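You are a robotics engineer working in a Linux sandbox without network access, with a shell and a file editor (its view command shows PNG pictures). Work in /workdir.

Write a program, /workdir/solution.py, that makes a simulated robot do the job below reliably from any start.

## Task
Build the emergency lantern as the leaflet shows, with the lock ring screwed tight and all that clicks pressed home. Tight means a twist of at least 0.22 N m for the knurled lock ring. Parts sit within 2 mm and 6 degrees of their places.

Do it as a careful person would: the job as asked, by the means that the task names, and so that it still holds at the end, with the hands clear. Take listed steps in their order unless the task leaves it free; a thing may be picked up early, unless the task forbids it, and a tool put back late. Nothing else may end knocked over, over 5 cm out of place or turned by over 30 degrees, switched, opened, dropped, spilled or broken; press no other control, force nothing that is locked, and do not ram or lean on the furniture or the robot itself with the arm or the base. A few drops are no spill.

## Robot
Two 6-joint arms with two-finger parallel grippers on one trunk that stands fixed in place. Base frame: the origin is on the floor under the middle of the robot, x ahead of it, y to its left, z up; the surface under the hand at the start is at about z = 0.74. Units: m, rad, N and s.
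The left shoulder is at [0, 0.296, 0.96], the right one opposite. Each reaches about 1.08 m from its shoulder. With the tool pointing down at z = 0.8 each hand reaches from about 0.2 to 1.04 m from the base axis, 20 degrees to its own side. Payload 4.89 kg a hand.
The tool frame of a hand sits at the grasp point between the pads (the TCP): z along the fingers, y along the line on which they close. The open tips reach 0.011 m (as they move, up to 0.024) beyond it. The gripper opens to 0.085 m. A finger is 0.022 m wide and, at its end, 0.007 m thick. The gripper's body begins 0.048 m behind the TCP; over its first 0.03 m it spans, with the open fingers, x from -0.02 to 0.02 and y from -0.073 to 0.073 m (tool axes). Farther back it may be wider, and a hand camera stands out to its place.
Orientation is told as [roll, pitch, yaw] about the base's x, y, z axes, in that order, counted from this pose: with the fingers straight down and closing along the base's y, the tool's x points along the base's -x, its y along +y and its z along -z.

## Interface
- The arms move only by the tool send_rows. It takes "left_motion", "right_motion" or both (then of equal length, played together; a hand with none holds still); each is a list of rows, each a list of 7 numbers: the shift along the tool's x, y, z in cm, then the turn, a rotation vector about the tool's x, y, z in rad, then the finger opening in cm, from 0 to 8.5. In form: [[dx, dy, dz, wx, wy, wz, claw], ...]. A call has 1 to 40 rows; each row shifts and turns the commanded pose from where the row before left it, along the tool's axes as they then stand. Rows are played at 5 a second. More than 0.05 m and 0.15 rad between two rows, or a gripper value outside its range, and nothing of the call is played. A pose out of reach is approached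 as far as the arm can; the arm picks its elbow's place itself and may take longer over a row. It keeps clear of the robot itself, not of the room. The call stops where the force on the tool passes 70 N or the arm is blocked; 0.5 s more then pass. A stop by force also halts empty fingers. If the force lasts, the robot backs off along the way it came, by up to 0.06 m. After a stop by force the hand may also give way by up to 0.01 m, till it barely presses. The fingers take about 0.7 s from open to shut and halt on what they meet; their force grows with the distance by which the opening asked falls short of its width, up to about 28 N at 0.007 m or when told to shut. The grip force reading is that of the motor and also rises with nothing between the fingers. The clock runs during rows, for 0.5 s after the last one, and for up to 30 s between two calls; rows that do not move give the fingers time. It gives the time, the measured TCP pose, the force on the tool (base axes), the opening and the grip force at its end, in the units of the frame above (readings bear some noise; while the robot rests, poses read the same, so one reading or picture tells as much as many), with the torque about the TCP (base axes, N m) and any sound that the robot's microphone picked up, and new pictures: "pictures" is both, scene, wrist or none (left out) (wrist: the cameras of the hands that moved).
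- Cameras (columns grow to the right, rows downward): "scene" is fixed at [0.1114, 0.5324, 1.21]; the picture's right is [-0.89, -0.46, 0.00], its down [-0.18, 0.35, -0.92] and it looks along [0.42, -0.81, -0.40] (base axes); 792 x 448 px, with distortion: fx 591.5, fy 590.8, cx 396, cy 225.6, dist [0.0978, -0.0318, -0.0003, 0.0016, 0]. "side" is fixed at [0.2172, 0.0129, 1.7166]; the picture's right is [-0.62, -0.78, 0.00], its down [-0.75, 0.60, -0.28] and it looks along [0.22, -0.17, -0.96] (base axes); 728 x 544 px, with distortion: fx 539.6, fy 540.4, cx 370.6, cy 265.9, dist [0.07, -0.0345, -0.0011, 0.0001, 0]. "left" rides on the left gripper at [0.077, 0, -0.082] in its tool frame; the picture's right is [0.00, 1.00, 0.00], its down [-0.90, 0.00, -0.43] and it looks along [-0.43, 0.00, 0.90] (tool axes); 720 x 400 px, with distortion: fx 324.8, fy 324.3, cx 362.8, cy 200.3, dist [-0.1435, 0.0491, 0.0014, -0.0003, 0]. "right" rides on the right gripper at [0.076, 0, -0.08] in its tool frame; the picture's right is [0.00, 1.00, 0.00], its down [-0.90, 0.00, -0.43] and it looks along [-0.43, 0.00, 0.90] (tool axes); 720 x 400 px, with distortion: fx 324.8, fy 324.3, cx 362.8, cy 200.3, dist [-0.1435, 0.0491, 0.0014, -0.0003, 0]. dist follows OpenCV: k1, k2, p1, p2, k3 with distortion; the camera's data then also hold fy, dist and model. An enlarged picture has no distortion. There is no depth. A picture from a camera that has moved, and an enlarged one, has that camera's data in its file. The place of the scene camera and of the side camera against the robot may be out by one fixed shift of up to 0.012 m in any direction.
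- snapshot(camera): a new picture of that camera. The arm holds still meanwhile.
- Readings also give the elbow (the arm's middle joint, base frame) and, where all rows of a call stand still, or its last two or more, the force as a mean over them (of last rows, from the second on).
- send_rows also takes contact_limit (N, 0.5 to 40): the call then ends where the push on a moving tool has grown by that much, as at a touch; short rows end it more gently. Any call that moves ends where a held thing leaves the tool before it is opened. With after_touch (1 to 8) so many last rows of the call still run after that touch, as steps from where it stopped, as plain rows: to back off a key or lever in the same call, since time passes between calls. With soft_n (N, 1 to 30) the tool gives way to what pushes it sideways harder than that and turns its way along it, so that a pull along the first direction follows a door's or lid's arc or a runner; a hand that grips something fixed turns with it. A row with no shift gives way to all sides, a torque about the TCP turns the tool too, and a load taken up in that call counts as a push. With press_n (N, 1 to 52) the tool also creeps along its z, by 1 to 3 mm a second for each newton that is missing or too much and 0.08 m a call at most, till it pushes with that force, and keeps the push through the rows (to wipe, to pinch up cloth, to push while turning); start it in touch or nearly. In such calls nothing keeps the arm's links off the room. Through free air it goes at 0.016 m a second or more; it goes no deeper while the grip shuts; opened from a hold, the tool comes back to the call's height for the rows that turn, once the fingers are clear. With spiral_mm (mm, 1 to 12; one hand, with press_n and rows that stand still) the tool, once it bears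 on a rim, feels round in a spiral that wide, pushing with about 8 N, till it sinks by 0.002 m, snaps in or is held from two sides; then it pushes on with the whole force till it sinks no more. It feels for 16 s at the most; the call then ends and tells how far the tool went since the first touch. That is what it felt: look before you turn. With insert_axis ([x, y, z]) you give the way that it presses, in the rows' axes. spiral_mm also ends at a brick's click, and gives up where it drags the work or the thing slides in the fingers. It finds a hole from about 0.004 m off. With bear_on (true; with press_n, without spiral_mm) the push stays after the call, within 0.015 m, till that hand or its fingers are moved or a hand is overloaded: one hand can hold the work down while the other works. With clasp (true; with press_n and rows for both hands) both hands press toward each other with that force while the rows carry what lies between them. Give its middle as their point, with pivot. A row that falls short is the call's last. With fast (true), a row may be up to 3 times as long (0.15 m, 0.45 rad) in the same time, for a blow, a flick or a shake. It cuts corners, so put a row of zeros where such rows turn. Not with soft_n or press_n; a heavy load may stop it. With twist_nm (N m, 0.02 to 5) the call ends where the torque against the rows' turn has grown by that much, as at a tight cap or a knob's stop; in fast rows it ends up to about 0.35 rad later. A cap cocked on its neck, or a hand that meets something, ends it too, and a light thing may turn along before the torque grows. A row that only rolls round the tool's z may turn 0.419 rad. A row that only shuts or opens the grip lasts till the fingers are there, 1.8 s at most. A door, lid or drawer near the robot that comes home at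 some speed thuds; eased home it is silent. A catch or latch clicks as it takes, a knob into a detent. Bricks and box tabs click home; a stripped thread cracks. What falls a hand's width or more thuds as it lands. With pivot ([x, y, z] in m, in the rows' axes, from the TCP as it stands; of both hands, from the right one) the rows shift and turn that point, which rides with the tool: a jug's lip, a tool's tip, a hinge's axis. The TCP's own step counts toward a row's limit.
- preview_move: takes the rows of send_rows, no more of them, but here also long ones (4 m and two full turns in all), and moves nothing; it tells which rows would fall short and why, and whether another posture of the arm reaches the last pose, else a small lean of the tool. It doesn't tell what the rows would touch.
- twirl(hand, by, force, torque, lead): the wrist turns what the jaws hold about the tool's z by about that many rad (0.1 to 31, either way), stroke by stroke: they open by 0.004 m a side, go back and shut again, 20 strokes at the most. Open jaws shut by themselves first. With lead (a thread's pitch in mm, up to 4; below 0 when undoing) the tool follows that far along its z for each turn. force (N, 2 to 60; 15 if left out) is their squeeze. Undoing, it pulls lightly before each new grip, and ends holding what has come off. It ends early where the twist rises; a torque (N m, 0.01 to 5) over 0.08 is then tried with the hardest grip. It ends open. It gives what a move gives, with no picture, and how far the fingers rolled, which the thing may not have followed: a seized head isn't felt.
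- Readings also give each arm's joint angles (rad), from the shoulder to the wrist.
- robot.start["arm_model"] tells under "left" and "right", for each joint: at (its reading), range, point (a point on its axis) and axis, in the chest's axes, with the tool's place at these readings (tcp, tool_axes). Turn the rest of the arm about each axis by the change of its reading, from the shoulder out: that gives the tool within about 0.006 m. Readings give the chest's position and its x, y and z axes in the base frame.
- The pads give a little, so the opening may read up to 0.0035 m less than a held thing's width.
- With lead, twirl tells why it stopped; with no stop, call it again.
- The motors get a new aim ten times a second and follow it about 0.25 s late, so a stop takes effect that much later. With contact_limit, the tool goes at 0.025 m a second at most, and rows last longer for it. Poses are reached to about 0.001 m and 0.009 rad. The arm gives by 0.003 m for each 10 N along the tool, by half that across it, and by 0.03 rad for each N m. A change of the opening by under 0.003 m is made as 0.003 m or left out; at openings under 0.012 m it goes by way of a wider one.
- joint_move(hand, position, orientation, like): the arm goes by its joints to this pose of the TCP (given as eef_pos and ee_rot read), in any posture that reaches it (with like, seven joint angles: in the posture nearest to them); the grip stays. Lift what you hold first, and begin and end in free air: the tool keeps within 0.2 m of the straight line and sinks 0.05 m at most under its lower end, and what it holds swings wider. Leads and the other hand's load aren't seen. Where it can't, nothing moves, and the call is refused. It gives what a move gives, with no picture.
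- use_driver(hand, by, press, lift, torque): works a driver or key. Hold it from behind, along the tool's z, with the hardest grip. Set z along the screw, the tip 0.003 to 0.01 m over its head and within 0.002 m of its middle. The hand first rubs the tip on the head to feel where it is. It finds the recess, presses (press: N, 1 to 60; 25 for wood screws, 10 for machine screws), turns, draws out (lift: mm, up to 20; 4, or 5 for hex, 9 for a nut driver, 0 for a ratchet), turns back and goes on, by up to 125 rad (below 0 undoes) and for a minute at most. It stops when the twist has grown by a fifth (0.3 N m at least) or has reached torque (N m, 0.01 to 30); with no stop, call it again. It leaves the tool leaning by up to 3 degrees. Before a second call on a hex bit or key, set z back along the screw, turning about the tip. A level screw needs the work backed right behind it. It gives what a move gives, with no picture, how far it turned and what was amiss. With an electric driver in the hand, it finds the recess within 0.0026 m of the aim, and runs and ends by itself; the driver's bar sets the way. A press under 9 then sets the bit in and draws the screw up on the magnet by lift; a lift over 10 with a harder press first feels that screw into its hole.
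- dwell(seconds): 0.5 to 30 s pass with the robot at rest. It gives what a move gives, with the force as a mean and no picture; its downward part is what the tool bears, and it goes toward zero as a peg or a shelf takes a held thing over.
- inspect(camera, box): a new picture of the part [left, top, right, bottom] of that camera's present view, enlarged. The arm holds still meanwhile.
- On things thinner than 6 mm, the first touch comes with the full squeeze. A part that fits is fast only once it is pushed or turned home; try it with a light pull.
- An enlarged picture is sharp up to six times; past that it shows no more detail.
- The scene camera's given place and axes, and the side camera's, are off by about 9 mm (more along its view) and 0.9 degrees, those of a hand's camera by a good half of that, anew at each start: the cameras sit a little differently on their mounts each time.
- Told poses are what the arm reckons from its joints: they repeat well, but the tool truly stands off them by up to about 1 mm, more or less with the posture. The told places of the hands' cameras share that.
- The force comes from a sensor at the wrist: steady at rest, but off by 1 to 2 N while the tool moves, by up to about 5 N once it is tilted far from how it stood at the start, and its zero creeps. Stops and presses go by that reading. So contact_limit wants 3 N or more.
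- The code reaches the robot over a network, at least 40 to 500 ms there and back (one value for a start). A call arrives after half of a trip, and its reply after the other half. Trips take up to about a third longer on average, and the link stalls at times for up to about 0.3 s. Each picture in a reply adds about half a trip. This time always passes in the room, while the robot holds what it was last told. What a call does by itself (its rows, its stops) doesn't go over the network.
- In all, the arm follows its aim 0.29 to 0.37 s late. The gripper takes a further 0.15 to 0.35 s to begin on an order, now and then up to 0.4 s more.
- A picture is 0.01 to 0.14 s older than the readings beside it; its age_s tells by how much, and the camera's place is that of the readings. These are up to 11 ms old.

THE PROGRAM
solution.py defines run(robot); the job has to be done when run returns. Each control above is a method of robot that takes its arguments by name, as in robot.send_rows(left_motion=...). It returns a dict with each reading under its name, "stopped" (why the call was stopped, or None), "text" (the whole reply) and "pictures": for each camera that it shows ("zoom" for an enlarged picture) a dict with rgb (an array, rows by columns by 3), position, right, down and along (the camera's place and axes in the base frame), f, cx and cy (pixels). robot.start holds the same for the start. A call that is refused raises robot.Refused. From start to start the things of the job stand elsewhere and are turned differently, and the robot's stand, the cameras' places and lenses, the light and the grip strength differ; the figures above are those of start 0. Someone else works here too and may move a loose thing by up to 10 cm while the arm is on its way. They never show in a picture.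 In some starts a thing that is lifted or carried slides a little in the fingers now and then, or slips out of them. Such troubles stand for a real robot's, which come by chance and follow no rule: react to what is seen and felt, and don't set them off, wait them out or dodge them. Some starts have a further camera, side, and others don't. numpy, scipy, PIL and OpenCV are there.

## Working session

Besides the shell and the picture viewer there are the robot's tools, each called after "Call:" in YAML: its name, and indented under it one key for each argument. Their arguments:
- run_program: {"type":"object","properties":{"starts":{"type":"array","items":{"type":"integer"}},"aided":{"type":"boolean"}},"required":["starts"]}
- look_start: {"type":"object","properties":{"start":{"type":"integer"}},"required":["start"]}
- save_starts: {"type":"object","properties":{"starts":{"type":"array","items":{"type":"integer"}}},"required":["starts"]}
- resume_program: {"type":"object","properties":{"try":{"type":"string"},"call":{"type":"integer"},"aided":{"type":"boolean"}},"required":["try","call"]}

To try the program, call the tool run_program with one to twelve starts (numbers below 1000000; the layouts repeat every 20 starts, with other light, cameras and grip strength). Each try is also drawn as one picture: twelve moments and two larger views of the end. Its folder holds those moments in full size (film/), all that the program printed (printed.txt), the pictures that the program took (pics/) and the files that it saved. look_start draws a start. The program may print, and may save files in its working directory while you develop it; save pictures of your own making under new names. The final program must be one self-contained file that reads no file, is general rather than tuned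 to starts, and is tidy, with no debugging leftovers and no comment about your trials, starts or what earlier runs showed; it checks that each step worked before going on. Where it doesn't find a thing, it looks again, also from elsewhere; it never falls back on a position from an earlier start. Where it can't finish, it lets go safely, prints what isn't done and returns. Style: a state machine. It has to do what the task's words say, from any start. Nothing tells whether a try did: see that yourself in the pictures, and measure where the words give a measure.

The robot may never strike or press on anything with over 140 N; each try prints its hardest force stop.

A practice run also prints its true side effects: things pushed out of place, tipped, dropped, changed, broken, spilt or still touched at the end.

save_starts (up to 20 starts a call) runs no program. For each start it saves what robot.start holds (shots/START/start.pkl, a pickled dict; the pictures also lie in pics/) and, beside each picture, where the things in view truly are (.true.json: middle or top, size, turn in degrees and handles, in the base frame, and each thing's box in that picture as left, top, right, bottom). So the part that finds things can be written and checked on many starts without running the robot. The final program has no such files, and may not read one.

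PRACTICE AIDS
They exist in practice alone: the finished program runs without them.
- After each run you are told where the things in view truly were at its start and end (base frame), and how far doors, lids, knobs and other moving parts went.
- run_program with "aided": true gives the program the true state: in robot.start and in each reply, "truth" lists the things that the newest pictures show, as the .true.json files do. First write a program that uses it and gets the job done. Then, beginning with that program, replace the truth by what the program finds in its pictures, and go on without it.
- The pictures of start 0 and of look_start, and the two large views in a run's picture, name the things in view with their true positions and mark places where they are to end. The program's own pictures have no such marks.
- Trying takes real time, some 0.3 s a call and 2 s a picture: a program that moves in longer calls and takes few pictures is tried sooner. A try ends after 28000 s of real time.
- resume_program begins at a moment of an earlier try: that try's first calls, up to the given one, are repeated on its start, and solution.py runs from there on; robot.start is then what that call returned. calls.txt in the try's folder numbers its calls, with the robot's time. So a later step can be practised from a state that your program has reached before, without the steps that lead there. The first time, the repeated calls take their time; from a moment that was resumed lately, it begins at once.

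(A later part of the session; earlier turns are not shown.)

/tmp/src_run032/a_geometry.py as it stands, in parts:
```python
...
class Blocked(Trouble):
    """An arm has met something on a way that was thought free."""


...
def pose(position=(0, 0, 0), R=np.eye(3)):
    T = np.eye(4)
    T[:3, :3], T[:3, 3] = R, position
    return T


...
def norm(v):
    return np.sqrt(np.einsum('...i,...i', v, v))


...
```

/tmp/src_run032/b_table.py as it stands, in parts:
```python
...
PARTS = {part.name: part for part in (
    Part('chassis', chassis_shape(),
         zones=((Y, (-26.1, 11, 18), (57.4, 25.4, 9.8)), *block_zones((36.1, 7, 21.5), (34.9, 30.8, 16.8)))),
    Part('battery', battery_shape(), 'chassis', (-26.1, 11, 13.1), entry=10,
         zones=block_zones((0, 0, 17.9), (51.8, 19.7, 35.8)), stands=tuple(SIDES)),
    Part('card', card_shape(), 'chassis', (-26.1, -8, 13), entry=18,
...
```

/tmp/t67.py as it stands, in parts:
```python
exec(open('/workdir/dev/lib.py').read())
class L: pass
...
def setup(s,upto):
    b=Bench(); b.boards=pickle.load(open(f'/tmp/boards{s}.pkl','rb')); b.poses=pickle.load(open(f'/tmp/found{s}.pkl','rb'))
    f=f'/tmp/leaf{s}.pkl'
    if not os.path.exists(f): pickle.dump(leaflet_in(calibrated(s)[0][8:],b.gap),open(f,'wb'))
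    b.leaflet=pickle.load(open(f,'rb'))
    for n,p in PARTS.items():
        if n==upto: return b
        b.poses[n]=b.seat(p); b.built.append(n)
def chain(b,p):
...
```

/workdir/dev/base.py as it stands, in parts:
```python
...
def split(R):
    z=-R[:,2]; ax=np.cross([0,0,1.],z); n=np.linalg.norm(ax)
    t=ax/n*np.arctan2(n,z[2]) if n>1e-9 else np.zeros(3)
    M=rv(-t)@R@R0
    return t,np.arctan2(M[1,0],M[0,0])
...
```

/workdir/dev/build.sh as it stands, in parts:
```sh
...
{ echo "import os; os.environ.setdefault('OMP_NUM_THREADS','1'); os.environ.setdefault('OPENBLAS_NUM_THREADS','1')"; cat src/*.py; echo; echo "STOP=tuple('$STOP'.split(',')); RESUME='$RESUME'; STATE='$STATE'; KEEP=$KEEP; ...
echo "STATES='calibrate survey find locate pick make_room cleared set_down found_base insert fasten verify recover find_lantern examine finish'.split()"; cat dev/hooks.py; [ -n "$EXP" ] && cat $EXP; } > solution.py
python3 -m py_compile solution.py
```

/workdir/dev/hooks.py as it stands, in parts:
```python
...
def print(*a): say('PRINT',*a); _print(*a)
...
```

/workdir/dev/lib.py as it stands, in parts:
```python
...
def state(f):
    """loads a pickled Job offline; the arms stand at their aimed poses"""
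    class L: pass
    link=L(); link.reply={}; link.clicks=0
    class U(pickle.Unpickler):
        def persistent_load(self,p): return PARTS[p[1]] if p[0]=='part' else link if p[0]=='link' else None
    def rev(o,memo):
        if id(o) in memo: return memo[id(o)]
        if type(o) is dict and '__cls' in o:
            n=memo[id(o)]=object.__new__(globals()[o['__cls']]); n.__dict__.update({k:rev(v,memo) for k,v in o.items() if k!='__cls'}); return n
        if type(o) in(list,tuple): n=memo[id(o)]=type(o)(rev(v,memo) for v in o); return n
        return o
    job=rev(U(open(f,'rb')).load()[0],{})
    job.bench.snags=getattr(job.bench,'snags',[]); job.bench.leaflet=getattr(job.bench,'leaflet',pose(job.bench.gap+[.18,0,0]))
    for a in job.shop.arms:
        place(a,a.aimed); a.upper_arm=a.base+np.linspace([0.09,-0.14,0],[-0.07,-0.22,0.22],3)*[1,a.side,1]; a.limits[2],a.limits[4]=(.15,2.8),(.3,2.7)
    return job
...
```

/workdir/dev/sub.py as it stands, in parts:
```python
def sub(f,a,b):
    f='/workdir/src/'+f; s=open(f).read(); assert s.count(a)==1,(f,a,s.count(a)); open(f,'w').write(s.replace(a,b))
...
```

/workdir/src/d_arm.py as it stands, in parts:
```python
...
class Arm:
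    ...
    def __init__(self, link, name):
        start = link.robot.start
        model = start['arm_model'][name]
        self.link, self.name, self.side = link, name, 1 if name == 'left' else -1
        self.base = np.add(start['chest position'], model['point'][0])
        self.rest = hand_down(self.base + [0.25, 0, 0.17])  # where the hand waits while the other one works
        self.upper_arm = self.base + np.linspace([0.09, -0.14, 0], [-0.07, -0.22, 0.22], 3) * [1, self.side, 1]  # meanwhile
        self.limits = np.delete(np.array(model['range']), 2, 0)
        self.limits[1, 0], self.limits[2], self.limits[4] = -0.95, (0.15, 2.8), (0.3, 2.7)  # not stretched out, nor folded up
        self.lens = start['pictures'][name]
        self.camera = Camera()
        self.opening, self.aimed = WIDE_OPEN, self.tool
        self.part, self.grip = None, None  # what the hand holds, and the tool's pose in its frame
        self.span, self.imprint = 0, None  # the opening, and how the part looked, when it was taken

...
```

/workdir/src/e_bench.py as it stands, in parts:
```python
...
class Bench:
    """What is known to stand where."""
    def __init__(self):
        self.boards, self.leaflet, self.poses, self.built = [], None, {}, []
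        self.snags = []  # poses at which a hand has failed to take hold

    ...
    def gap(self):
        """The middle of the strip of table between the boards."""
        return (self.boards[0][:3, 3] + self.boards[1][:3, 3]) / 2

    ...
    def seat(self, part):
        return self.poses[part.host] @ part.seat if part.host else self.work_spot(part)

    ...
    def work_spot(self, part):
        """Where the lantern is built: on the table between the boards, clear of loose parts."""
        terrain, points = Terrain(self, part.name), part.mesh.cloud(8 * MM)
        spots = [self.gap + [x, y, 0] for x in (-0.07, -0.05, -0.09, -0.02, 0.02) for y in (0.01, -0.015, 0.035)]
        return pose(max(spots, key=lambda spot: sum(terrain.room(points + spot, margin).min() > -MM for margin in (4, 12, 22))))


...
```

```bash
cd /workdir; cat > /tmp/t68.py <<'E'
__name__='x'; exec(open('/tmp/t67.py').read())
for s in map(int,sys.argv[1:]):
  for off in ((-.05,.035),(-.04,.01),(-.02,.01),(-.02,-.015),(-.02,.035),(.02,.01)):
    Bench.work_spot=lambda self,part: pose(self.gap+[*off,0])
    b=setup(s,'chassis'); row=[]
    for n,p in PARTS.items():
        c=chain(b,p)
        if len(c)>1 or c[0]=='NONE' or float(c[0].split()[0][1:])>4.5: row.append(n+': '+' '.join(c))
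        b.poses[n]=b.seat(p); b.built.append(n)
    print(s,off,b.poses['chassis'][:2,3],*row,flush=True)
E
python3 /tmp/t68.py 103 > /tmp/o1 & python3 /tmp/t68.py 115 > /tmp/o2; wait; cat /tmp/o1 /tmp/o2 | cut -c1-330
```

```text
103 (-0.05, 0.035) [ 0.45 -0.21] relay: r*5.8 t3/15 az-135; r2.5 t45/45 az-90; diode: r*5.7 t12/30 az-150; r1.6 t0/0 az0; fuse: r#1.0 t0/1 az-13; r#1.0 t0/0 az90; r#1.0 t0/0 az90; r#1.0 t0/0 az90; r#1.0 t0/0 az90;
103 (-0.04, 0.01) [ 0.46 -0.23] relay: r*5.8 t3/15 az-135; r2.5 t45/45 az-90; diode: r*5.7 t12/30 az-165; r1.6 t0/0 az0; fuse: r#1.0 t0/1 az45; l#1.0 t0/0 az113; l#1.0 t0/0 az113; l#1.0 t0/0 az113; l#1.0 t0/0 az113;
103 (-0.02, 0.01) [ 0.48 -0.23] relay: r*5.8 t3/15 az-135; r2.5 t45/45 az-90; diode: r*5.7 t12/30 az-165; r1.6 t0/0 az0; fuse: r#1.0 t0/1 az45; l#1.0 t0/0 az113; l#1.0 t0/0 az113; l#1.0 t0/0 az113; l#1.0 t0/0 az113;
103 (-0.02, -0.015) [ 0.48 -0.26] relay: r*5.8 t3/15 az-135; r2.5 t45/45 az-90; diode: r*5.7 t12/30 az-165; r1.6 t0/0 az0; fuse: r#1.0 t0/1 az45; l#1.0 t0/0 az113; l#1.0 t0/0 az113; l#1.0 t0/0 az113; l#1.0 t0/0 az113;
103 (-0.02, 0.035) [ 0.48 -0.21] relay: r*5.8 t3/15 az180; r2.5 t45/45 az-90; diode: r*5.7 t12/30 az-165; r1.6 t0/0 az0; fuse: r*6.9 t1/0 az18; r3.6 t60/30 az0;
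103 (0.02, 0.01) [ 0.52 -0.23] relay: r*5.8 t3/15 az-135; r2.5 t45/45 az-90; diode: r*5.7 t12/30 az-165; r1.6 t0/0 az0; fuse: r*6.8 t1/0 az-27; r3.6 t60/30 az0;
115 (-0.05, 0.035) [ 0.45 -0.2 ] fuse: r#1.0 t0/2 az-164; l#1.0 t0/0 az-28; l#1.0 t0/0 az-28; l#1.0 t0/0 az-28; l#1.0 t0/0 az-28;
115 (-0.04, 0.01) [ 0.46 -0.23] fuse: r#1.0 t0/2 az-164; l#1.0 t0/0 az-28; l#1.0 t0/0 az-28; l#1.0 t0/0 az-28; l#1.0 t0/0 az-28;
115 (-0.02, 0.01) [ 0.48 -0.23] fuse: r#1.0 t0/2 az-164; l#1.0 t0/0 az-28; l#1.0 t0/0 az-28; l#1.0 t0/0 az-28; l#1.0 t0/0 az-28;
115 (-0.02, -0.015) [ 0.48 -0.25] fuse: r#1.0 t0/2 az-164; l#1.0 t0/0 az-28; l#1.0 t0/0 az-28; l#1.0 t0/0 az-28; l#1.0 t0/0 az-28;
115 (-0.02, 0.035) [ 0.48 -0.2 ] fuse: r*6.9 t2/0 az18; r3.6 t60/30 az-0;
115 (0.02, 0.01) [ 0.52 -0.23] fuse: r*6.9 t2/0 az-117; r3.6 t60/30 az0;
```

```bash
cd /workdir; python3 - <<'E'
exec(open('/workdir/dev/sub.py').read())
sub('d_arm.py','''        self.limits[1, 0], self.limits[2], self.limits[4] = -0.95, (0.15, 2.8), (0.3, 2.7)  # not stretched out, nor folded up
''','''        self.limits[1, 0], self.limits[2, 0], self.limits[4] = -0.95, 0.15, (0.3, 2.7)  # not stretched out, nor folded up
''')
sub('e_bench.py','''        return pose(max(spots, key=lambda spot: sum(''','''        # Close to its shoulder, the right arm has no room to lean its hand.
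        spots = [spot for spot in spots if norm(spot[:2] - [0.22, -0.42]) > 0.337] or spots
        return pose(max(spots, key=lambda spot: sum(''')
for f in('dev/lib.py','dev/hooks.py'):
    s=open(f).read().replace("a.limits[2],a.limits[4]=(.15,2.8),(.3,2.7)","a.limits[1,0],a.limits[4]=-.95,(.3,2.7)"); open(f,'w').write(s)
E
cat > /tmp/t69.py <<'E'
__name__='x'; exec(open('/tmp/t67.py').read())
for s in map(int,sys.argv[1:]):
    b=setup(s,'chassis'); row=[]
    for n,p in PARTS.items():
        goal=b.seat(p); c=chain(b,p)
        if len(c)>1 or c[0]=='NONE' or float(c[0].split()[0][1:])>4.5: row.append(n+': '+' '.join(c))
        b.poses[n]=goal; b.built.append(n)
    print(s,b.poses['chassis'][:2,3],(b.poses['chassis'][:2,3]-b.gap[:2])*1000,*row,flush=True)
E
python3 /tmp/t69.py $(seq 100 109) > /tmp/o1 & python3 /tmp/t69.py $(seq 110 119) > /tmp/o2; wait; cat /tmp/o1 /tmp/o2 | cut -c1-260
```

```text
100 [ 0.45 -0.15] [-70.  35.] fuse: r#2.6 t7/8 az16; r3.9 t45/45 az0;
101 [ 0.54 -0.13] [-70.  10.] fuse: r*10.2 t44/45 az45; r3.6 t60/30 az-0;
102 [ 0.59 -0.23] [-70.  10.] fuse: r*8.4 t24/30 az45; r3.6 t60/30 az-0;
103 [ 0.48 -0.21] [-20.  35.] relay: r*5.8 t3/15 az180; r2.5 t45/45 az-90; diode: r*5.7 t12/30 az-165; r1.6 t0/0 az0;
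104 [ 0.53 -0.23] [-70.  10.] relay: r6.2 t49/60 az-90; fuse: r*7.7 t10/15 az-0; r3.6 t60/30 az-0; knob: r#3.1 t15/15 az-173; r2.3 t30/30 az180;
105 [ 0.43 -0.13] [-70.  10.] fuse: r*8.6 t25/30 az45; r3.6 t60/30 az-0;
106 [ 0.63 -0.13] [-70.  10.] fuse: r*7.6 t16/15 az-135; r3.9 t45/45 az0;
107 [ 0.63 -0.13] [-70.  10.] fuse: r*9.2 t28/30 az-90; r3.9 t45/45 az-0;
108 [ 0.59 -0.13] [-70.  10.] fuse: NONE
109 [ 0.53 -0.12] [-70.  10.] fuse: r*6.9 t2/0 az18; r3.6 t60/30 az-0;
110 [ 0.54 -0.18] [-70.  10.] fuse: r5.0 t46/45 az-0;
111 [ 0.53 -0.18] [-70.  10.] relay: r*5.8 t10/0 az135; r2.5 t45/45 az-90; jack: r*6.8 t26/60 az-90; r0.6 t0/0 az0; fuse: r#3.0 t22/22 az-14; r*6.9 t0/0 az18; r3.6 t60/30 az0;
112 [ 0.74 -0.13] [-70.  10.] fuse: r#4.1 t23/22 az9; r3.9 t45/45 az0;
113 [ 0.48 -0.13] [-70.  10.] fuse: r#4.5 t22/23 az31; r5.4 t47/45 az0;
114 [ 0.49 -0.21] [-70.  35.] rocker: l*6.0 t45/45 az-135; r0.6 t0/0 az0;
115 [ 0.48 -0.2 ] [-20.  35.] fuse: r*6.9 t2/0 az18; r3.6 t60/30 az-0;
116 [ 0.63 -0.13] [-70.  10.] fuse: r*7.7 t15/15 az45; r3.9 t45/45 az-0;
117 [ 0.59 -0.23] [-70.  10.] fuse: r#7.2 t53/53 az-134; r*6.9 t0/0 az-0; r3.6 t60/30 az0;
118 [ 0.73 -0.12] [-70.  10.] fuse: r4.7 t47/45 az-0;
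119 [ 0.53 -0.13] [-70.  10.]
```

```bash
cd /workdir; sed -i "/note('lenient'/d" src/e_bench.py; sed -i 's/# poses at which a hand has failed to take hold/# poses at which a hand has failed to take hold of a part, or to place it/' src/e_bench.py; sed -i 's/"""An arm has met something on a way that was thought free."""/"""An arm has met something, or fallen short, on a way that was thought free."""/' src/a_geometry.py; sed -i 's/  # meanwhile$/  # at rest/' src/d_arm.py; dev/build.sh final; python3 dev/names.py | head; python3 /tmp/unused.py | head; awk 'length>130{print FILENAME": "FNR}' solution.py; wc solution.py; grep -n "note" solution.py | head -5; cp solution.py /tmp/solution_run034.py; rm -rf /tmp/src_run034; cp -r src /tmp/src_run034
```

```text
  2265  14890 119945 solution.py
1829:        """Looks at a loose part from three sides and notes how it lies; returns whether it is there."""
```

Call:
run_program:
  starts: [343,345,355,340,348,354,351,357,344,353]

```text
start 343: the program ran to its end; ended at 1526 s after 663 calls; force stops 0; side effects: none; picture: runs/034_start343/film.png
truly, at the start (base frame, m): lantern chassis middle [0.546, -0.246, 0.755], turned -95.0 degrees; blue battery block middle [0.445, -0.02, 0.764], turned -96.0 degrees; red driver card middle [0.492, -0.068, 0.767], turned -90.0 degrees; rocker switch panel middle [0.434, 0.078, 0.762], turned 108.0 degrees; charging jack panel middle [0.547, -0.057, 0.762], turned 170.0 degrees; finned diode block middle [0.363, -0.38, 0.757], turned -90.0 degrees; lamp reflector middle [0.47, -0.377, 0.755], turned -90.0 degrees; white diffuser dome middle [0.483, -0.447, 0.773], turned -176.0 degrees; lantern relay middle [0.367, -0.142, 0.757], turned -70.0 degrees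; slotted lantern shell middle [0.617, -0.08, 0.775], turned -83.0 degrees; lantern deck middle [0.56, -0.457, 0.762], turned -90.0 degrees; knurled lock ring middle [0.516, -0.595, 0.75], turned 169.0 degrees; orange dimmer knob middle [0.44, -0.52, 0.753], turned 85.0 degrees; yellow lantern fuse middle [0.427, -0.449, 0.75], turned -158.0 degrees; lantern handle middle [0.625, -0.457, 0.794], turned -90.0 degrees; lantern body parts board middle [0.505, -0.023, 0.75], turned -90.0 degrees
truly, at the end (base frame, m): lantern chassis middle [0.485, -0.205, 0.755], turned 0.0 degrees; blue battery block middle [0.459, -0.194, 0.771], turned 0.0 degrees; red driver card middle [0.458, -0.215, 0.774], turned 0.0 degrees; rocker switch panel middle [0.454, -0.231, 0.79], turned 0.0 degrees; charging jack panel middle [0.514, -0.231, 0.79], turned 0.0 degrees; finned diode block middle [0.485, -0.205, 0.827], turned -68.0 degrees; lamp reflector middle [0.485, -0.205, 0.841], turned -45.0 degrees; white diffuser dome middle [0.485, -0.204, 0.848], turned -132.0 degrees; lantern relay middle [0.521, -0.198, 0.773], turned 0.0 degrees; slotted lantern shell middle [0.485, -0.205, 0.777], turned 0.0 degrees; lantern deck middle [0.485, -0.205, 0.817], turned 0.0 degrees; knurled lock ring middle [0.485, -0.205, 0.821], turned -103.0 degrees; orange dimmer knob middle [0.527, -0.204, 0.824], turned 85.0 degrees; yellow lantern fuse middle [0.442, -0.205, 0.832], turned -180.0 degrees; lantern handle middle [0.485, -0.205, 0.863], turned 0.0 degrees; lantern lamp parts board middle [0.505, -0.457, 0.75], turned -90.0 degrees
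The lantern is built.

start 345: the program ran to its end; ended at 1632 s after 655 calls; force stops 0; side effects: none; picture: runs/034_start345/film.png
truly, at the start (base frame, m): lantern chassis middle [0.498, -0.139, 0.755], turned -45.0 degrees; blue battery block middle [0.495, 0.132, 0.764], turned -90.0 degrees; red driver card middle [0.492, 0.032, 0.767], turned -90.0 degrees; rocker switch panel middle [0.411, 0.142, 0.762], turned -90.0 degrees; charging jack panel middle [0.422, 0.039, 0.762], turned 31.0 degrees; finned diode block middle [0.382, -0.236, 0.757], turned -5.0 degrees; lamp reflector middle [0.44, -0.275, 0.755], turned 101.0 degrees; white diffuser dome middle [0.597, -0.48, 0.772], turned -65.0 degrees; lantern relay middle [0.612, -0.046, 0.757], turned -25.0 degrees; slotted lantern shell middle [0.605, 0.078, 0.775], turned -7.0 degrees; lantern deck middle [0.56, -0.357, 0.762], turned -90.0 degrees; knurled lock ring middle [0.466, -0.384, 0.752], turned -69.0 degrees; orange dimmer knob middle [0.397, -0.357, 0.753], turned -90.0 degrees; yellow lantern fuse middle [0.527, -0.478, 0.746], turned -86.0 degrees; lantern handle middle [0.625, -0.357, 0.794], turned -90.0 degrees; lantern lamp parts board middle [0.505, -0.357, 0.75], turned -90.0 degrees
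truly, at the end (base frame, m): lantern chassis middle [0.434, -0.129, 0.755], turned 1.0 degrees; blue battery block middle [0.408, -0.119, 0.771], turned 1.0 degrees; red driver card middle [0.408, -0.14, 0.774], turned 1.0 degrees; rocker switch panel middle [0.405, -0.156, 0.79], turned 1.0 degrees; charging jack panel middle [0.464, -0.155, 0.79], turned 1.0 degrees; finned diode block middle [0.434, -0.129, 0.827], turned -38.0 degrees; lamp reflector middle [0.434, -0.13, 0.841], turned 106.0 degrees; white diffuser dome middle [0.434, -0.129, 0.848], turned 39.0 degrees; lantern relay middle [0.47, -0.122, 0.773], turned 1.0 degrees; slotted lantern shell middle [0.434, -0.129, 0.777], turned 1.0 degrees; lantern deck middle [0.434, -0.129, 0.817], turned 1.0 degrees; knurled lock ring middle [0.434, -0.129, 0.821], turned -50.0 degrees; orange dimmer knob middle [0.476, -0.128, 0.824], turned -73.0 degrees; yellow lantern fuse middle [0.391, -0.13, 0.832], turned -179.0 degrees; lantern handle middle [0.434, -0.129, 0.863], turned 1.0 degrees; lantern lamp parts board middle [0.505, -0.357, 0.75], turned -90.0 degrees
The lantern is built.

start 355: the program ran to its end; ended at 1603 s after 678 calls; force stops 0; side effects: none; picture: runs/034_start355/film.png
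truly, at the start (base frame, m): lantern chassis middle [0.567, -0.208, 0.755], turned 16.0 degrees; blue battery block middle [0.56, 0.087, 0.764], turned -108.0 degrees; red driver card middle [0.488, -0.066, 0.767], turned -85.0 degrees; rocker switch panel middle [0.43, 0.057, 0.762], turned 4.0 degrees; charging jack panel middle [0.372, 0.077, 0.762], turned 24.0 degrees; finned diode block middle [0.363, -0.548, 0.757], turned -32.0 degrees; lamp reflector middle [0.369, -0.33, 0.753], turned 176.0 degrees; white diffuser dome middle [0.478, -0.448, 0.773], turned 83.0 degrees; lantern relay middle [0.451, -0.096, 0.758], turned 104.0 degrees; slotted lantern shell middle [0.573, -0.055, 0.775], turned -54.0 degrees; lantern deck middle [0.56, -0.457, 0.762], turned -90.0 degrees; knurled lock ring middle [0.628, -0.573, 0.75], turned -177.0 degrees; orange dimmer knob middle [0.496, -0.549, 0.753], turned -135.0 degrees; yellow lantern fuse middle [0.367, -0.607, 0.744], turned 157.0 degrees; lantern handle middle [0.625, -0.457, 0.794], turned -90.0 degrees; lantern body parts board middle [0.497, -0.02, 0.75], turned -85.0 degrees
truly, at the end (base frame, m): lantern chassis middle [0.48, -0.203, 0.755], turned 0.0 degrees; blue battery block middle [0.454, -0.192, 0.771], turned 0.0 degrees; red driver card middle [0.454, -0.214, 0.774], turned 0.0 degrees; rocker switch panel middle [0.45, -0.23, 0.79], turned 0.0 degrees; charging jack panel middle [0.51, -0.228, 0.79], turned 0.0 degrees; finned diode block middle [0.48, -0.203, 0.827], turned -18.0 degrees; lamp reflector middle [0.48, -0.204, 0.841], turned -124.0 degrees; white diffuser dome middle [0.48, -0.203, 0.848], turned 120.0 degrees; lantern relay middle [0.516, -0.195, 0.773], turned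 -180.0 degrees; slotted lantern shell middle [0.48, -0.203, 0.777], turned 0.0 degrees; lantern deck middle [0.48, -0.203, 0.817], turned 0.0 degrees; knurled lock ring middle [0.48, -0.203, 0.821], turned 63.0 degrees; orange dimmer knob middle [0.522, -0.202, 0.824], turned -156.0 degrees; yellow lantern fuse middle [0.437, -0.203, 0.832], turned -180.0 degrees; lantern handle middle [0.48, -0.203, 0.863], turned 0.0 degrees; lantern lamp parts board middle [0.505, -0.457, 0.75], turned -90.0 degrees
The lantern is built.

start 340: the program ran to its end; ended at 1510 s after 687 calls; force stops 0; side effects: none; picture: runs/034_start340/film.png
truly, at the start (base frame, m): lantern chassis middle [0.57, -0.201, 0.755], turned -88.0 degrees; blue battery block middle [0.595, 0.147, 0.763], turned -125.0 degrees; red driver card middle [0.513, -0.017, 0.767], turned -93.0 degrees; rocker switch panel middle [0.421, 0.076, 0.762], turned 109.0 degrees; charging jack panel middle [0.552, -0.002, 0.762], turned 76.0 degrees; finned diode block middle [0.387, -0.311, 0.759], turned 83.0 degrees; lamp reflector middle [0.459, -0.339, 0.755], turned 170.0 degrees; white diffuser dome middle [0.416, -0.402, 0.773], turned 16.0 degrees; lantern relay middle [0.42, -0.076, 0.758], turned 83.0 degrees; slotted lantern shell middle [0.628, 0.07, 0.775], turned 178.0 degrees; lantern deck middle [0.56, -0.407, 0.762], turned -90.0 degrees; knurled lock ring middle [0.505, -0.533, 0.751], turned 135.0 degrees; orange dimmer knob middle [0.398, -0.54, 0.747], turned 25.0 degrees; yellow lantern fuse middle [0.584, -0.515, 0.75], turned -76.0 degrees; lantern handle middle [0.625, -0.407, 0.794], turned -90.0 degrees; lantern body parts board middle [0.528, 0.028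, 0.75], turned -93.0 degrees
truly, at the end (base frame, m): lantern chassis middle [0.447, -0.154, 0.755], turned 2.0 degrees; blue battery block middle [0.421, -0.144, 0.771], turned 2.0 degrees; red driver card middle [0.421, -0.166, 0.774], turned 2.0 degrees; rocker switch panel middle [0.418, -0.182, 0.79], turned 3.0 degrees; charging jack panel middle [0.478, -0.179, 0.79], turned 2.0 degrees; finned diode block middle [0.447, -0.155, 0.827], turned 110.0 degrees; lamp reflector middle [0.447, -0.155, 0.841], turned 179.0 degrees; white diffuser dome middle [0.446, -0.155, 0.848], turned 54.0 degrees; lantern relay middle [0.482, -0.146, 0.773], turned 2.0 degrees; slotted lantern shell middle [0.447, -0.154, 0.777], turned 2.0 degrees; lantern deck middle [0.447, -0.154, 0.817], turned 2.0 degrees; knurled lock ring middle [0.447, -0.154, 0.821], turned -128.0 degrees; orange dimmer knob middle [0.489, -0.153, 0.824], turned -56.0 degrees; yellow lantern fuse middle [0.404, -0.156, 0.832], turned -178.0 degrees; lantern handle middle [0.447, -0.154, 0.863], turned 2.0 degrees; lantern lamp parts board middle [0.505, -0.407, 0.75], turned -90.0 degrees
The lantern is built.

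start 348: the program ran to its end; ended at 1671 s after 720 calls; force stops 0; side effects: none; picture: runs/034_start348/film.png
truly, at the start (base frame, m): lantern chassis middle [0.666, -0.144, 0.755], turned -85.0 degrees; blue battery block middle [0.648, 0.16, 0.764], turned 71.0 degrees; red driver card middle [0.642, 0.032, 0.767], turned -90.0 degrees; rocker switch panel middle [0.594, 0.126, 0.762], turned 15.0 degrees; charging jack panel middle [0.695, 0.18, 0.762], turned 56.0 degrees; finned diode block middle [0.531, -0.296, 0.759], turned -169.0 degrees; lamp reflector middle [0.62, -0.277, 0.755], turned -90.0 degrees; white diffuser dome middle [0.644, -0.338, 0.773], turned -89.0 degrees; lantern relay middle [0.512, -0.032, 0.756], turned -127.0 degrees; slotted lantern shell middle [0.729, 0.043, 0.775], turned 113.0 degrees; lantern deck middle [0.71, -0.357, 0.762], turned -90.0 degrees; knurled lock ring middle [0.641, -0.492, 0.75], turned -162.0 degrees; orange dimmer knob middle [0.609, -0.396, 0.753], turned 8.0 degrees; yellow lantern fuse middle [0.733, -0.463, 0.75], turned -67.0 degrees; lantern handle middle [0.775, -0.357, 0.794], turned -90.0 degrees; lantern body parts board middle [0.655, 0.077, 0.75], turned -90.0 degrees
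truly, at the end (base frame, m): lantern chassis middle [0.585, -0.129, 0.755], turned 0.0 degrees; blue battery block middle [0.559, -0.118, 0.771], turned 0.0 degrees; red driver card middle [0.559, -0.14, 0.774], turned 0.0 degrees; rocker switch panel middle [0.555, -0.156, 0.79], turned 0.0 degrees; charging jack panel middle [0.615, -0.155, 0.79], turned 0.0 degrees; finned diode block middle [0.585, -0.129, 0.827], turned -160.0 degrees; lamp reflector middle [0.585, -0.128, 0.841], turned -46.0 degrees; white diffuser dome middle [0.585, -0.128, 0.848], turned -74.0 degrees; lantern relay middle [0.621, -0.122, 0.773], turned 180.0 degrees; slotted lantern shell middle [0.585, -0.129, 0.777], turned 0.0 degrees; lantern deck middle [0.585, -0.129, 0.817], turned 0.0 degrees; knurled lock ring middle [0.585, -0.129, 0.821], turned -83.0 degrees; orange dimmer knob middle [0.627, -0.129, 0.824], turned -4.0 degrees; yellow lantern fuse middle [0.542, -0.129, 0.832], turned 0.0 degrees; lantern handle middle [0.585, -0.129, 0.863], turned 0.0 degrees
insert: the fuse is not where it was
The lantern is built.

start 354: the program ran to its end; ended at 1494 s after 650 calls; force stops 0; side effects: none; picture: runs/034_start354/film.png
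truly, at the start (base frame, m): lantern chassis middle [0.608, -0.249, 0.755], turned 92.0 degrees; blue battery block middle [0.561, 0.096, 0.763], turned 129.0 degrees; red driver card middle [0.542, -0.07, 0.767], turned -89.0 degrees; rocker switch panel middle [0.473, 0.11, 0.748], turned 25.0 degrees; charging jack panel middle [0.559, -0.016, 0.762], turned -28.0 degrees; finned diode block middle [0.457, -0.386, 0.759], turned -95.0 degrees; lamp reflector middle [0.474, -0.332, 0.753], turned 167.0 degrees; white diffuser dome middle [0.539, -0.427, 0.773], turned 173.0 degrees; lantern relay middle [0.484, -0.129, 0.758], turned 158.0 degrees; slotted lantern shell middle [0.683, -0.087, 0.773], turned 86.0 degrees; lantern deck middle [0.614, -0.469, 0.762], turned -95.0 degrees; knurled lock ring middle [0.522, -0.56, 0.752], turned -109.0 degrees; orange dimmer knob middle [0.45, -0.489, 0.753], turned 63.0 degrees; yellow lantern fuse middle [0.446, -0.525, 0.764], turned -95.0 degrees; lantern handle middle [0.679, -0.474, 0.794], turned -95.0 degrees; lantern body parts board middle [0.554, -0.025, 0.75], turned -89.0 degrees
truly, at the end (base frame, m): lantern chassis middle [0.486, -0.21, 0.755], turned 0.0 degrees; blue battery block middle [0.46, -0.199, 0.771], turned 0.0 degrees; red driver card middle [0.46, -0.221, 0.774], turned 0.0 degrees; rocker switch panel middle [0.456, -0.237, 0.79], turned 0.0 degrees; charging jack panel middle [0.516, -0.236, 0.79], turned 0.0 degrees; finned diode block middle [0.486, -0.21, 0.827], turned -105.0 degrees; lamp reflector middle [0.486, -0.211, 0.841], turned 177.0 degrees; white diffuser dome middle [0.486, -0.21, 0.848], turned -154.0 degrees; lantern relay middle [0.522, -0.202, 0.773], turned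 -180.0 degrees; slotted lantern shell middle [0.486, -0.21, 0.777], turned 0.0 degrees; lantern deck middle [0.486, -0.21, 0.817], turned 0.0 degrees; knurled lock ring middle [0.486, -0.21, 0.821], turned -64.0 degrees; orange dimmer knob middle [0.528, -0.21, 0.824], turned 141.0 degrees; yellow lantern fuse middle [0.443, -0.21, 0.832], turned 0.0 degrees; lantern handle middle [0.486, -0.21, 0.863], turned 0.0 degrees
The lantern is built.

start 351: the program ran to its end; ended at 1835 s after 757 calls; force stops 0; side effects: none; picture: runs/034_start351/film.png
truly, at the start (base frame, m): lantern chassis middle [0.655, -0.166, 0.755], turned -7.0 degrees; blue battery block middle [0.668, 0.134, 0.764], turned 22.0 degrees; red driver card middle [0.592, -0.018, 0.767], turned -90.0 degrees; rocker switch panel middle [0.54, 0.078, 0.762], turned 141.0 degrees; charging jack panel middle [0.6, 0.157, 0.749], turned 126.0 degrees; finned diode block middle [0.489, -0.294, 0.759], turned 6.0 degrees; lamp reflector middle [0.57, -0.327, 0.755], turned -90.0 degrees; white diffuser dome middle [0.582, -0.397, 0.773], turned 38.0 degrees; lantern relay middle [0.511, -0.098, 0.757], turned 19.0 degrees; slotted lantern shell middle [0.691, -0.029, 0.775], turned -24.0 degrees; lantern deck middle [0.66, -0.407, 0.762], turned -90.0 degrees; knurled lock ring middle [0.509, -0.537, 0.75], turned 108.0 degrees; orange dimmer knob middle [0.515, -0.44, 0.753], turned -141.0 degrees; yellow lantern fuse middle [0.584, -0.542, 0.744], turned 14.0 degrees; lantern handle middle [0.725, -0.407, 0.794], turned -90.0 degrees; lantern lamp parts board middle [0.605, -0.407, 0.75], turned -90.0 degrees
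truly, at the end (base frame, m): lantern chassis middle [0.536, -0.18, 0.755], turned -1.0 degrees; blue battery block middle [0.511, -0.169, 0.771], turned -1.0 degrees; red driver card middle [0.51, -0.191, 0.774], turned -1.0 degrees; rocker switch panel middle [0.506, -0.207, 0.79], turned -1.0 degrees; charging jack panel middle [0.566, -0.206, 0.79], turned -1.0 degrees; finned diode block middle [0.536, -0.18, 0.827], turned 16.0 degrees; lamp reflector middle [0.537, -0.181, 0.841], turned -45.0 degrees; white diffuser dome middle [0.536, -0.181, 0.848], turned 71.0 degrees; lantern relay middle [0.572, -0.174, 0.773], turned -1.0 degrees; slotted lantern shell middle [0.536, -0.18, 0.777], turned -1.0 degrees; lantern deck middle [0.536, -0.18, 0.817], turned -1.0 degrees; knurled lock ring middle [0.536, -0.18, 0.821], turned -161.0 degrees; orange dimmer knob middle [0.578, -0.181, 0.824], turned 169.0 degrees; yellow lantern fuse middle [0.493, -0.18, 0.832], turned 179.0 degrees; lantern handle middle [0.536, -0.18, 0.863], turned -1.0 degrees
pick: the battery is not where it was
The lantern is built.

start 357: the program ran to its end; ended at 1819 s after 730 calls; force stops 0; side effects: none; picture: runs/034_start357/film.png
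truly, at the start (base frame, m): lantern chassis middle [0.663, -0.244, 0.755], turned 180.0 degrees; blue battery block middle [0.666, 0.102, 0.762], turned 38.0 degrees; red driver card middle [0.642, -0.068, 0.767], turned -90.0 degrees; rocker switch panel middle [0.561, 0.042, 0.762], turned -90.0 degrees; charging jack panel middle [0.609, -0.024, 0.762], turned 73.0 degrees; finned diode block middle [0.557, -0.334, 0.757], turned 33.0 degrees; lamp reflector middle [0.62, -0.377, 0.755], turned -90.0 degrees; white diffuser dome middle [0.555, -0.595, 0.77], turned 95.0 degrees; lantern relay middle [0.602, -0.099, 0.758], turned -23.0 degrees; slotted lantern shell middle [0.757, -0.035, 0.775], turned 51.0 degrees; lantern deck middle [0.71, -0.457, 0.762], turned -90.0 degrees; knurled lock ring middle [0.558, -0.453, 0.752], turned -175.0 degrees; orange dimmer knob middle [0.615, -0.477, 0.753], turned -69.0 degrees; yellow lantern fuse middle [0.737, -0.559, 0.75], turned -132.0 degrees; lantern handle middle [0.775, -0.457, 0.794], turned -90.0 degrees; lantern body parts board middle [0.655, -0.023, 0.75], turned -90.0 degrees
truly, at the end (base frame, m): lantern chassis middle [0.585, -0.23, 0.755], turned -1.0 degrees; blue battery block middle [0.559, -0.218, 0.771], turned 0.0 degrees; red driver card middle [0.559, -0.24, 0.774], turned -1.0 degrees; rocker switch panel middle [0.555, -0.256, 0.79], turned -1.0 degrees; charging jack panel middle [0.615, -0.256, 0.79], turned -1.0 degrees; finned diode block middle [0.585, -0.23, 0.827], turned -22.0 degrees; lamp reflector middle [0.585, -0.23, 0.841], turned -79.0 degrees; white diffuser dome middle [0.586, -0.23, 0.848], turned -157.0 degrees; lantern relay middle [0.621, -0.223, 0.773],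 turned -1.0 degrees; slotted lantern shell middle [0.585, -0.23, 0.777], turned -1.0 degrees; lantern deck middle [0.585, -0.23, 0.817], turned -1.0 degrees; knurled lock ring middle [0.585, -0.23, 0.821], turned -173.0 degrees; orange dimmer knob middle [0.627, -0.23, 0.824], turned -60.0 degrees; yellow lantern fuse middle [0.542, -0.229, 0.832], turned 179.0 degrees; lantern handle middle [0.585, -0.23, 0.863], turned -1.0 degrees
locate: the dome is not where it was
pick: the fingers did not close on the fuse
The lantern is built.

start 344: the program ran to its end; ended at 1539 s after 700 calls; force stops 0; side effects: none; picture: runs/034_start344/film.png
truly, at the start (base frame, m): lantern chassis middle [0.654, -0.235, 0.755], turned 13.0 degrees; blue battery block middle [0.698, 0.087, 0.764], turned 146.0 degrees; red driver card middle [0.59, -0.06, 0.767], turned -91.0 degrees; rocker switch panel middle [0.509, 0.05, 0.762], turned -91.0 degrees; charging jack panel middle [0.634, 0.09, 0.762], turned -113.0 degrees; finned diode block middle [0.46, -0.533, 0.756], turned 13.0 degrees; lamp reflector middle [0.57, -0.377, 0.755], turned -90.0 degrees; white diffuser dome middle [0.511, -0.454, 0.773], turned 15.0 degrees; lantern relay middle [0.478, -0.133, 0.758], turned -4.0 degrees; slotted lantern shell middle [0.696, -0.064, 0.775], turned 32.0 degrees; lantern deck middle [0.66, -0.457, 0.762], turned -90.0 degrees; knurled lock ring middle [0.584, -0.56, 0.752], turned -95.0 degrees; orange dimmer knob middle [0.723, -0.567, 0.753], turned 105.0 degrees; yellow lantern fuse middle [0.489, -0.581, 0.746], turned -74.0 degrees; lantern handle middle [0.725, -0.457, 0.794], turned -90.0 degrees; lantern body parts board middle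 [0.603, -0.016, 0.75], turned -91.0 degrees
truly, at the end (base frame, m): lantern chassis middle [0.534, -0.226, 0.755], turned 3.0 degrees; blue battery block middle [0.508, -0.217, 0.771], turned 3.0 degrees; red driver card middle [0.509, -0.238, 0.774], turned 3.0 degrees; rocker switch panel middle [0.505, -0.255, 0.79], turned 3.0 degrees; charging jack panel middle [0.565, -0.25, 0.79], turned 3.0 degrees; finned diode block middle [0.534, -0.226, 0.827], turned 25.0 degrees; lamp reflector middle [0.534, -0.227, 0.841], turned -81.0 degrees; white diffuser dome middle [0.534, -0.227, 0.848], turned 46.0 degrees; lantern relay middle [0.57, -0.218, 0.773], turned 3.0 degrees; slotted lantern shell middle [0.534, -0.226, 0.777], turned 3.0 degrees; lantern deck middle [0.534, -0.226, 0.817], turned 3.0 degrees; knurled lock ring middle [0.534, -0.226, 0.821], turned -79.0 degrees; orange dimmer knob middle [0.576, -0.224, 0.824], turned 21.0 degrees; yellow lantern fuse middle [0.491, -0.228, 0.832], turned -177.0 degrees; lantern handle middle [0.534, -0.226, 0.863], turned 3.0 degrees
pick: the card is not where it was
The lantern is built.

start 353: the program ran to its end; ended at 1987 s after 686 calls; force stops 0; side effects: none; picture: runs/034_start353/film.png
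truly, at the start (base frame, m): lantern chassis middle [0.611, -0.144, 0.755], turned -76.0 degrees; blue battery block middle [0.627, 0.171, 0.764], turned 170.0 degrees; red driver card middle [0.542, 0.032, 0.767], turned -90.0 degrees; rocker switch panel middle [0.501, 0.106, 0.762], turned -122.0 degrees; charging jack panel middle [0.593, 0.064, 0.762], turned 15.0 degrees; finned diode block middle [0.445, -0.257, 0.759], turned 79.0 degrees; lamp reflector middle [0.52, -0.277, 0.755], turned -90.0 degrees; white diffuser dome middle [0.52, -0.349, 0.773], turned -90.0 degrees; lantern relay middle [0.419, 0.184, 0.758], turned 32.0 degrees; slotted lantern shell middle [0.656, 0.0, 0.775], turned 174.0 degrees; lantern deck middle [0.61, -0.357, 0.762], turned -90.0 degrees; knurled lock ring middle [0.492, -0.473, 0.752], turned 157.0 degrees; orange dimmer knob middle [0.492, -0.41, 0.753], turned 2.0 degrees; yellow lantern fuse middle [0.649, -0.486, 0.747], turned -123.0 degrees; lantern handle middle [0.675, -0.357, 0.794], turned -90.0 degrees; lantern body parts board middle [0.555, 0.077, 0.75], turned -90.0 degrees
truly, at the end (base frame, m): lantern chassis middle [0.484, -0.13, 0.755], turned 1.0 degrees; blue battery block middle [0.457, -0.12, 0.771], turned 1.0 degrees; red driver card middle [0.458, -0.142, 0.774], turned 1.0 degrees; rocker switch panel middle [0.455, -0.158, 0.79], turned 1.0 degrees; charging jack panel middle [0.515, -0.155, 0.79], turned 1.0 degrees; finned diode block middle [0.484, -0.13, 0.827], turned 109.0 degrees; lamp reflector middle [0.485, -0.13, 0.841], turned -81.0 degrees; white diffuser dome middle [0.484, -0.13, 0.848], turned -67.0 degrees; lantern relay middle [0.52, -0.123, 0.773], turned 1.0 degrees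; slotted lantern shell middle [0.484, -0.13, 0.777], turned 1.0 degrees; lantern deck middle [0.484, -0.13, 0.817], turned 1.0 degrees; knurled lock ring middle [0.484, -0.13, 0.821], turned -127.0 degrees; orange dimmer knob middle [0.526, -0.129, 0.824], turned -1.0 degrees; yellow lantern fuse middle [0.441, -0.131, 0.832], turned -179.0 degrees; lantern handle middle [0.484, -0.13, 0.863], turned 1.0 degrees
locate: the diode is not where it was
The lantern is built.
```

View /workdir/runs/034_start343/film.png

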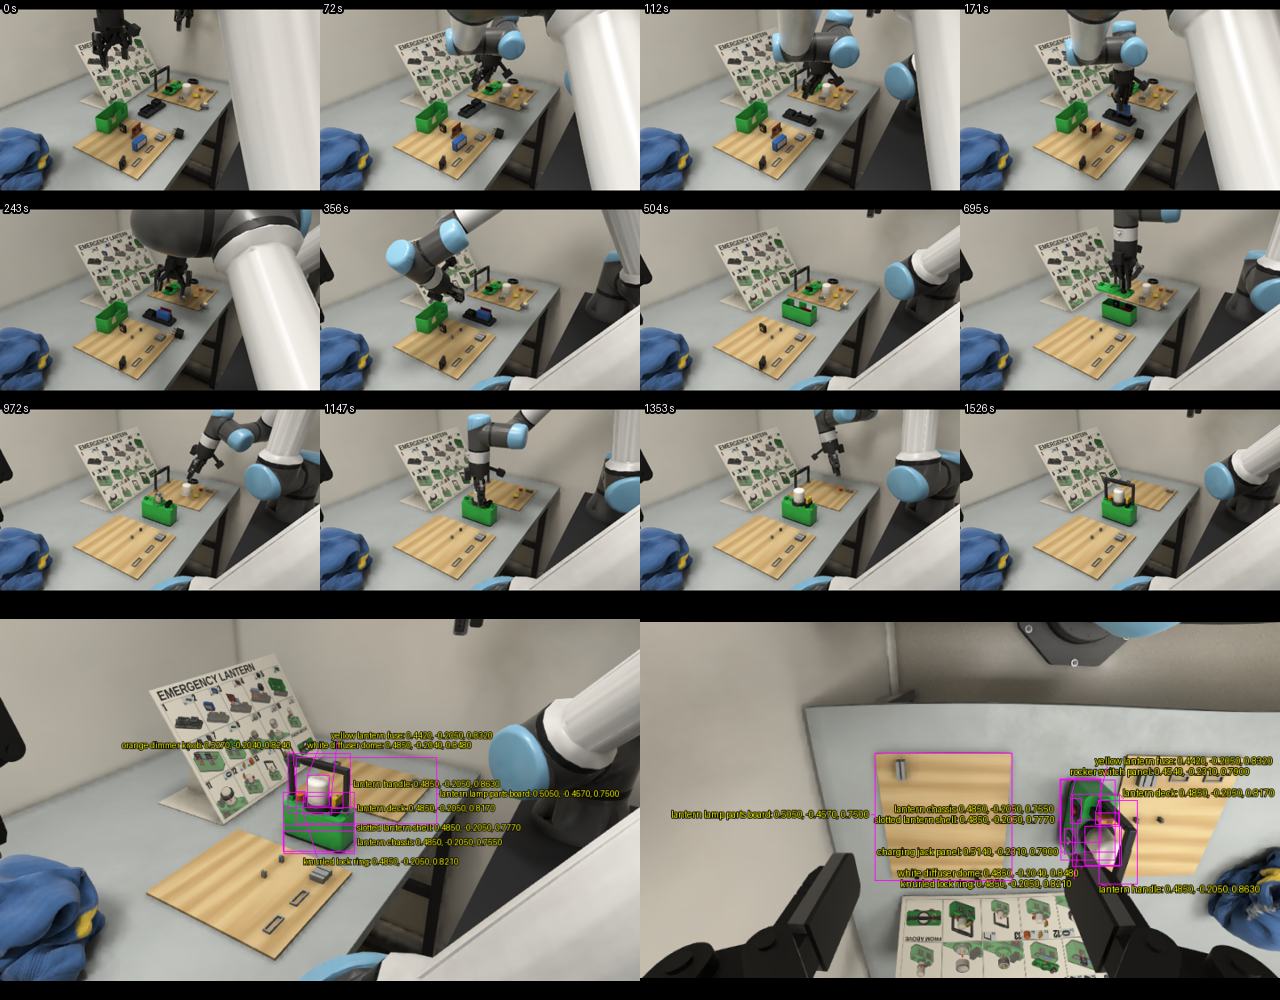

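```bash
cd /workdir; ls runs/034_start343 runs/034_start343/film | head -30; sed -n 1,140p solution.py
```

```text
runs/034_start343:
calls.txt
film
film.png
pics
printed.txt
solution.py

runs/034_start343/film:
00_0s.png
01_72s.png
02_112s.png
03_171s.png
04_243s.png
05_356s.png
06_504s.png
07_695s.png
08_972s.png
09_1147s.png
10_1353s.png
11_1526s.png
"""Builds the emergency lantern of the leaflet.

The hand cameras are calibrated on the finger pads, the parts are found by fitting their
shapes to the pictures, and each part is taken with a grip that also suits its seat.
Lengths are metres, except in the shape and grip tables, which are millimetres.
"""
import re
from collections import Counter
from dataclasses import dataclass
from functools import cached_property, lru_cache
from itertools import product

import cv2
import numpy as np
from scipy.spatial import ConvexHull
from scipy.spatial.transform import Rotation

MM = 1e-3
UP = np.array([0., 0., 1.])
TOOL_DOWN = np.diag([-1., 1., -1.])
TABLE = 0.74
BOARD_TOP = TABLE + 6 * MM
WIDE_OPEN = 85 * MM


class Trouble(Exception):
    """A step did not work; the state machine decides how to go on."""


class Blocked(Trouble):
    """An arm has met something, or fallen short, on a way that was thought free."""


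class Missing(Trouble):
    """A part is not where it was thought to be."""

    def __init__(self, part):
        super().__init__(f'the {part.name} is not where it was')
        self.part = part


SETBACKS = Trouble, ValueError, LookupError, cv2.error  # the last three come of pictures that show too little to fit to


def first(entry):
    return entry[0]


# ---------------------------------------------------------------- poses

def turn(vector):
    return cv2.Rodrigues(np.asarray(vector, float))[0]


def turn_vector(R):
    return Rotation.from_matrix(R).as_rotvec()


def pose(position=(0, 0, 0), R=np.eye(3)):
    T = np.eye(4)
    T[:3, :3], T[:3, 3] = R, position
    return T


def twist(T):
    return np.r_[T[:3, 3], turn_vector(T[:3, :3])]


def spin(angle):
    return pose(R=turn([0, 0, angle]))


def hand_down(position, yaw=0.):
    return pose(position, turn(yaw * UP) @ TOOL_DOWN)


def shifted(T, shift):
    T = T.copy()
    T[..., :3, 3] += shift
    return T


def raised(T, height):
    return shifted(T, height * UP)


def inverse(T):
    return np.linalg.inv(T)


def apply(T, points):
    return np.asarray(points) @ T[:3, :3].T + T[:3, 3]


def norm(v):
    return np.sqrt(np.einsum('...i,...i', v, v))


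def unit(v):
    return v / np.maximum(norm(v), 1e-12)[..., None]


def swing(a, b):
    """The shortest turn that takes the unit vector a to b, as a rotation vector."""
    axis = np.cross(a, b)
    if norm(axis) < 1e-9:
        return np.zeros(3) if np.dot(a, b) > 0 else np.pi * unit(np.cross(a, np.roll(a, 1) + [0, 1e-3, 0]))
    return unit(axis) * np.arctan2(norm(axis), np.dot(a, b))


def lean_and_yaw(R):
    """Splits R into a lean of its z axis and a yaw: R = turn(lean) @ turn(yaw * UP)."""
    lean = swing(UP, R[:, 2])
    level = turn(-lean) @ R
    return lean, np.arctan2(level[1, 0], level[0, 0])


def flattest(T):
    """The level direction of that axis of a pose which leans least."""
    return unit(T[:3, np.argmin(abs(T[2, :3]))] * [1, 1, 0])


def wrapped(angle):
    return (angle + np.pi) % (2 * np.pi) - np.pi


def apart(A, B):
    """The distance and the angle between two poses."""
    return norm(A[:3, 3] - B[:3, 3]), norm(turn_vector(A[:3, :3].T @ B[:3, :3]))


# ---------------------------------------------------------------- meshes

def rect(width, depth, radius=0, x=0, y=0):
    corners = []
    for k, (sx, sy) in enumerate(((1, 1), (-1, 1), (-1, -1), (1, -1))):
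        for a in (np.linspace(0, np.pi / 2, 6) + k * np.pi / 2 if radius else [0]):
            corners.append((x + sx * (width / 2 - radius) + radius * np.cos(a),
                            y + sy * (depth / 2 - radius) + radius * np.sin(a)))
    return np.array(corners)
```

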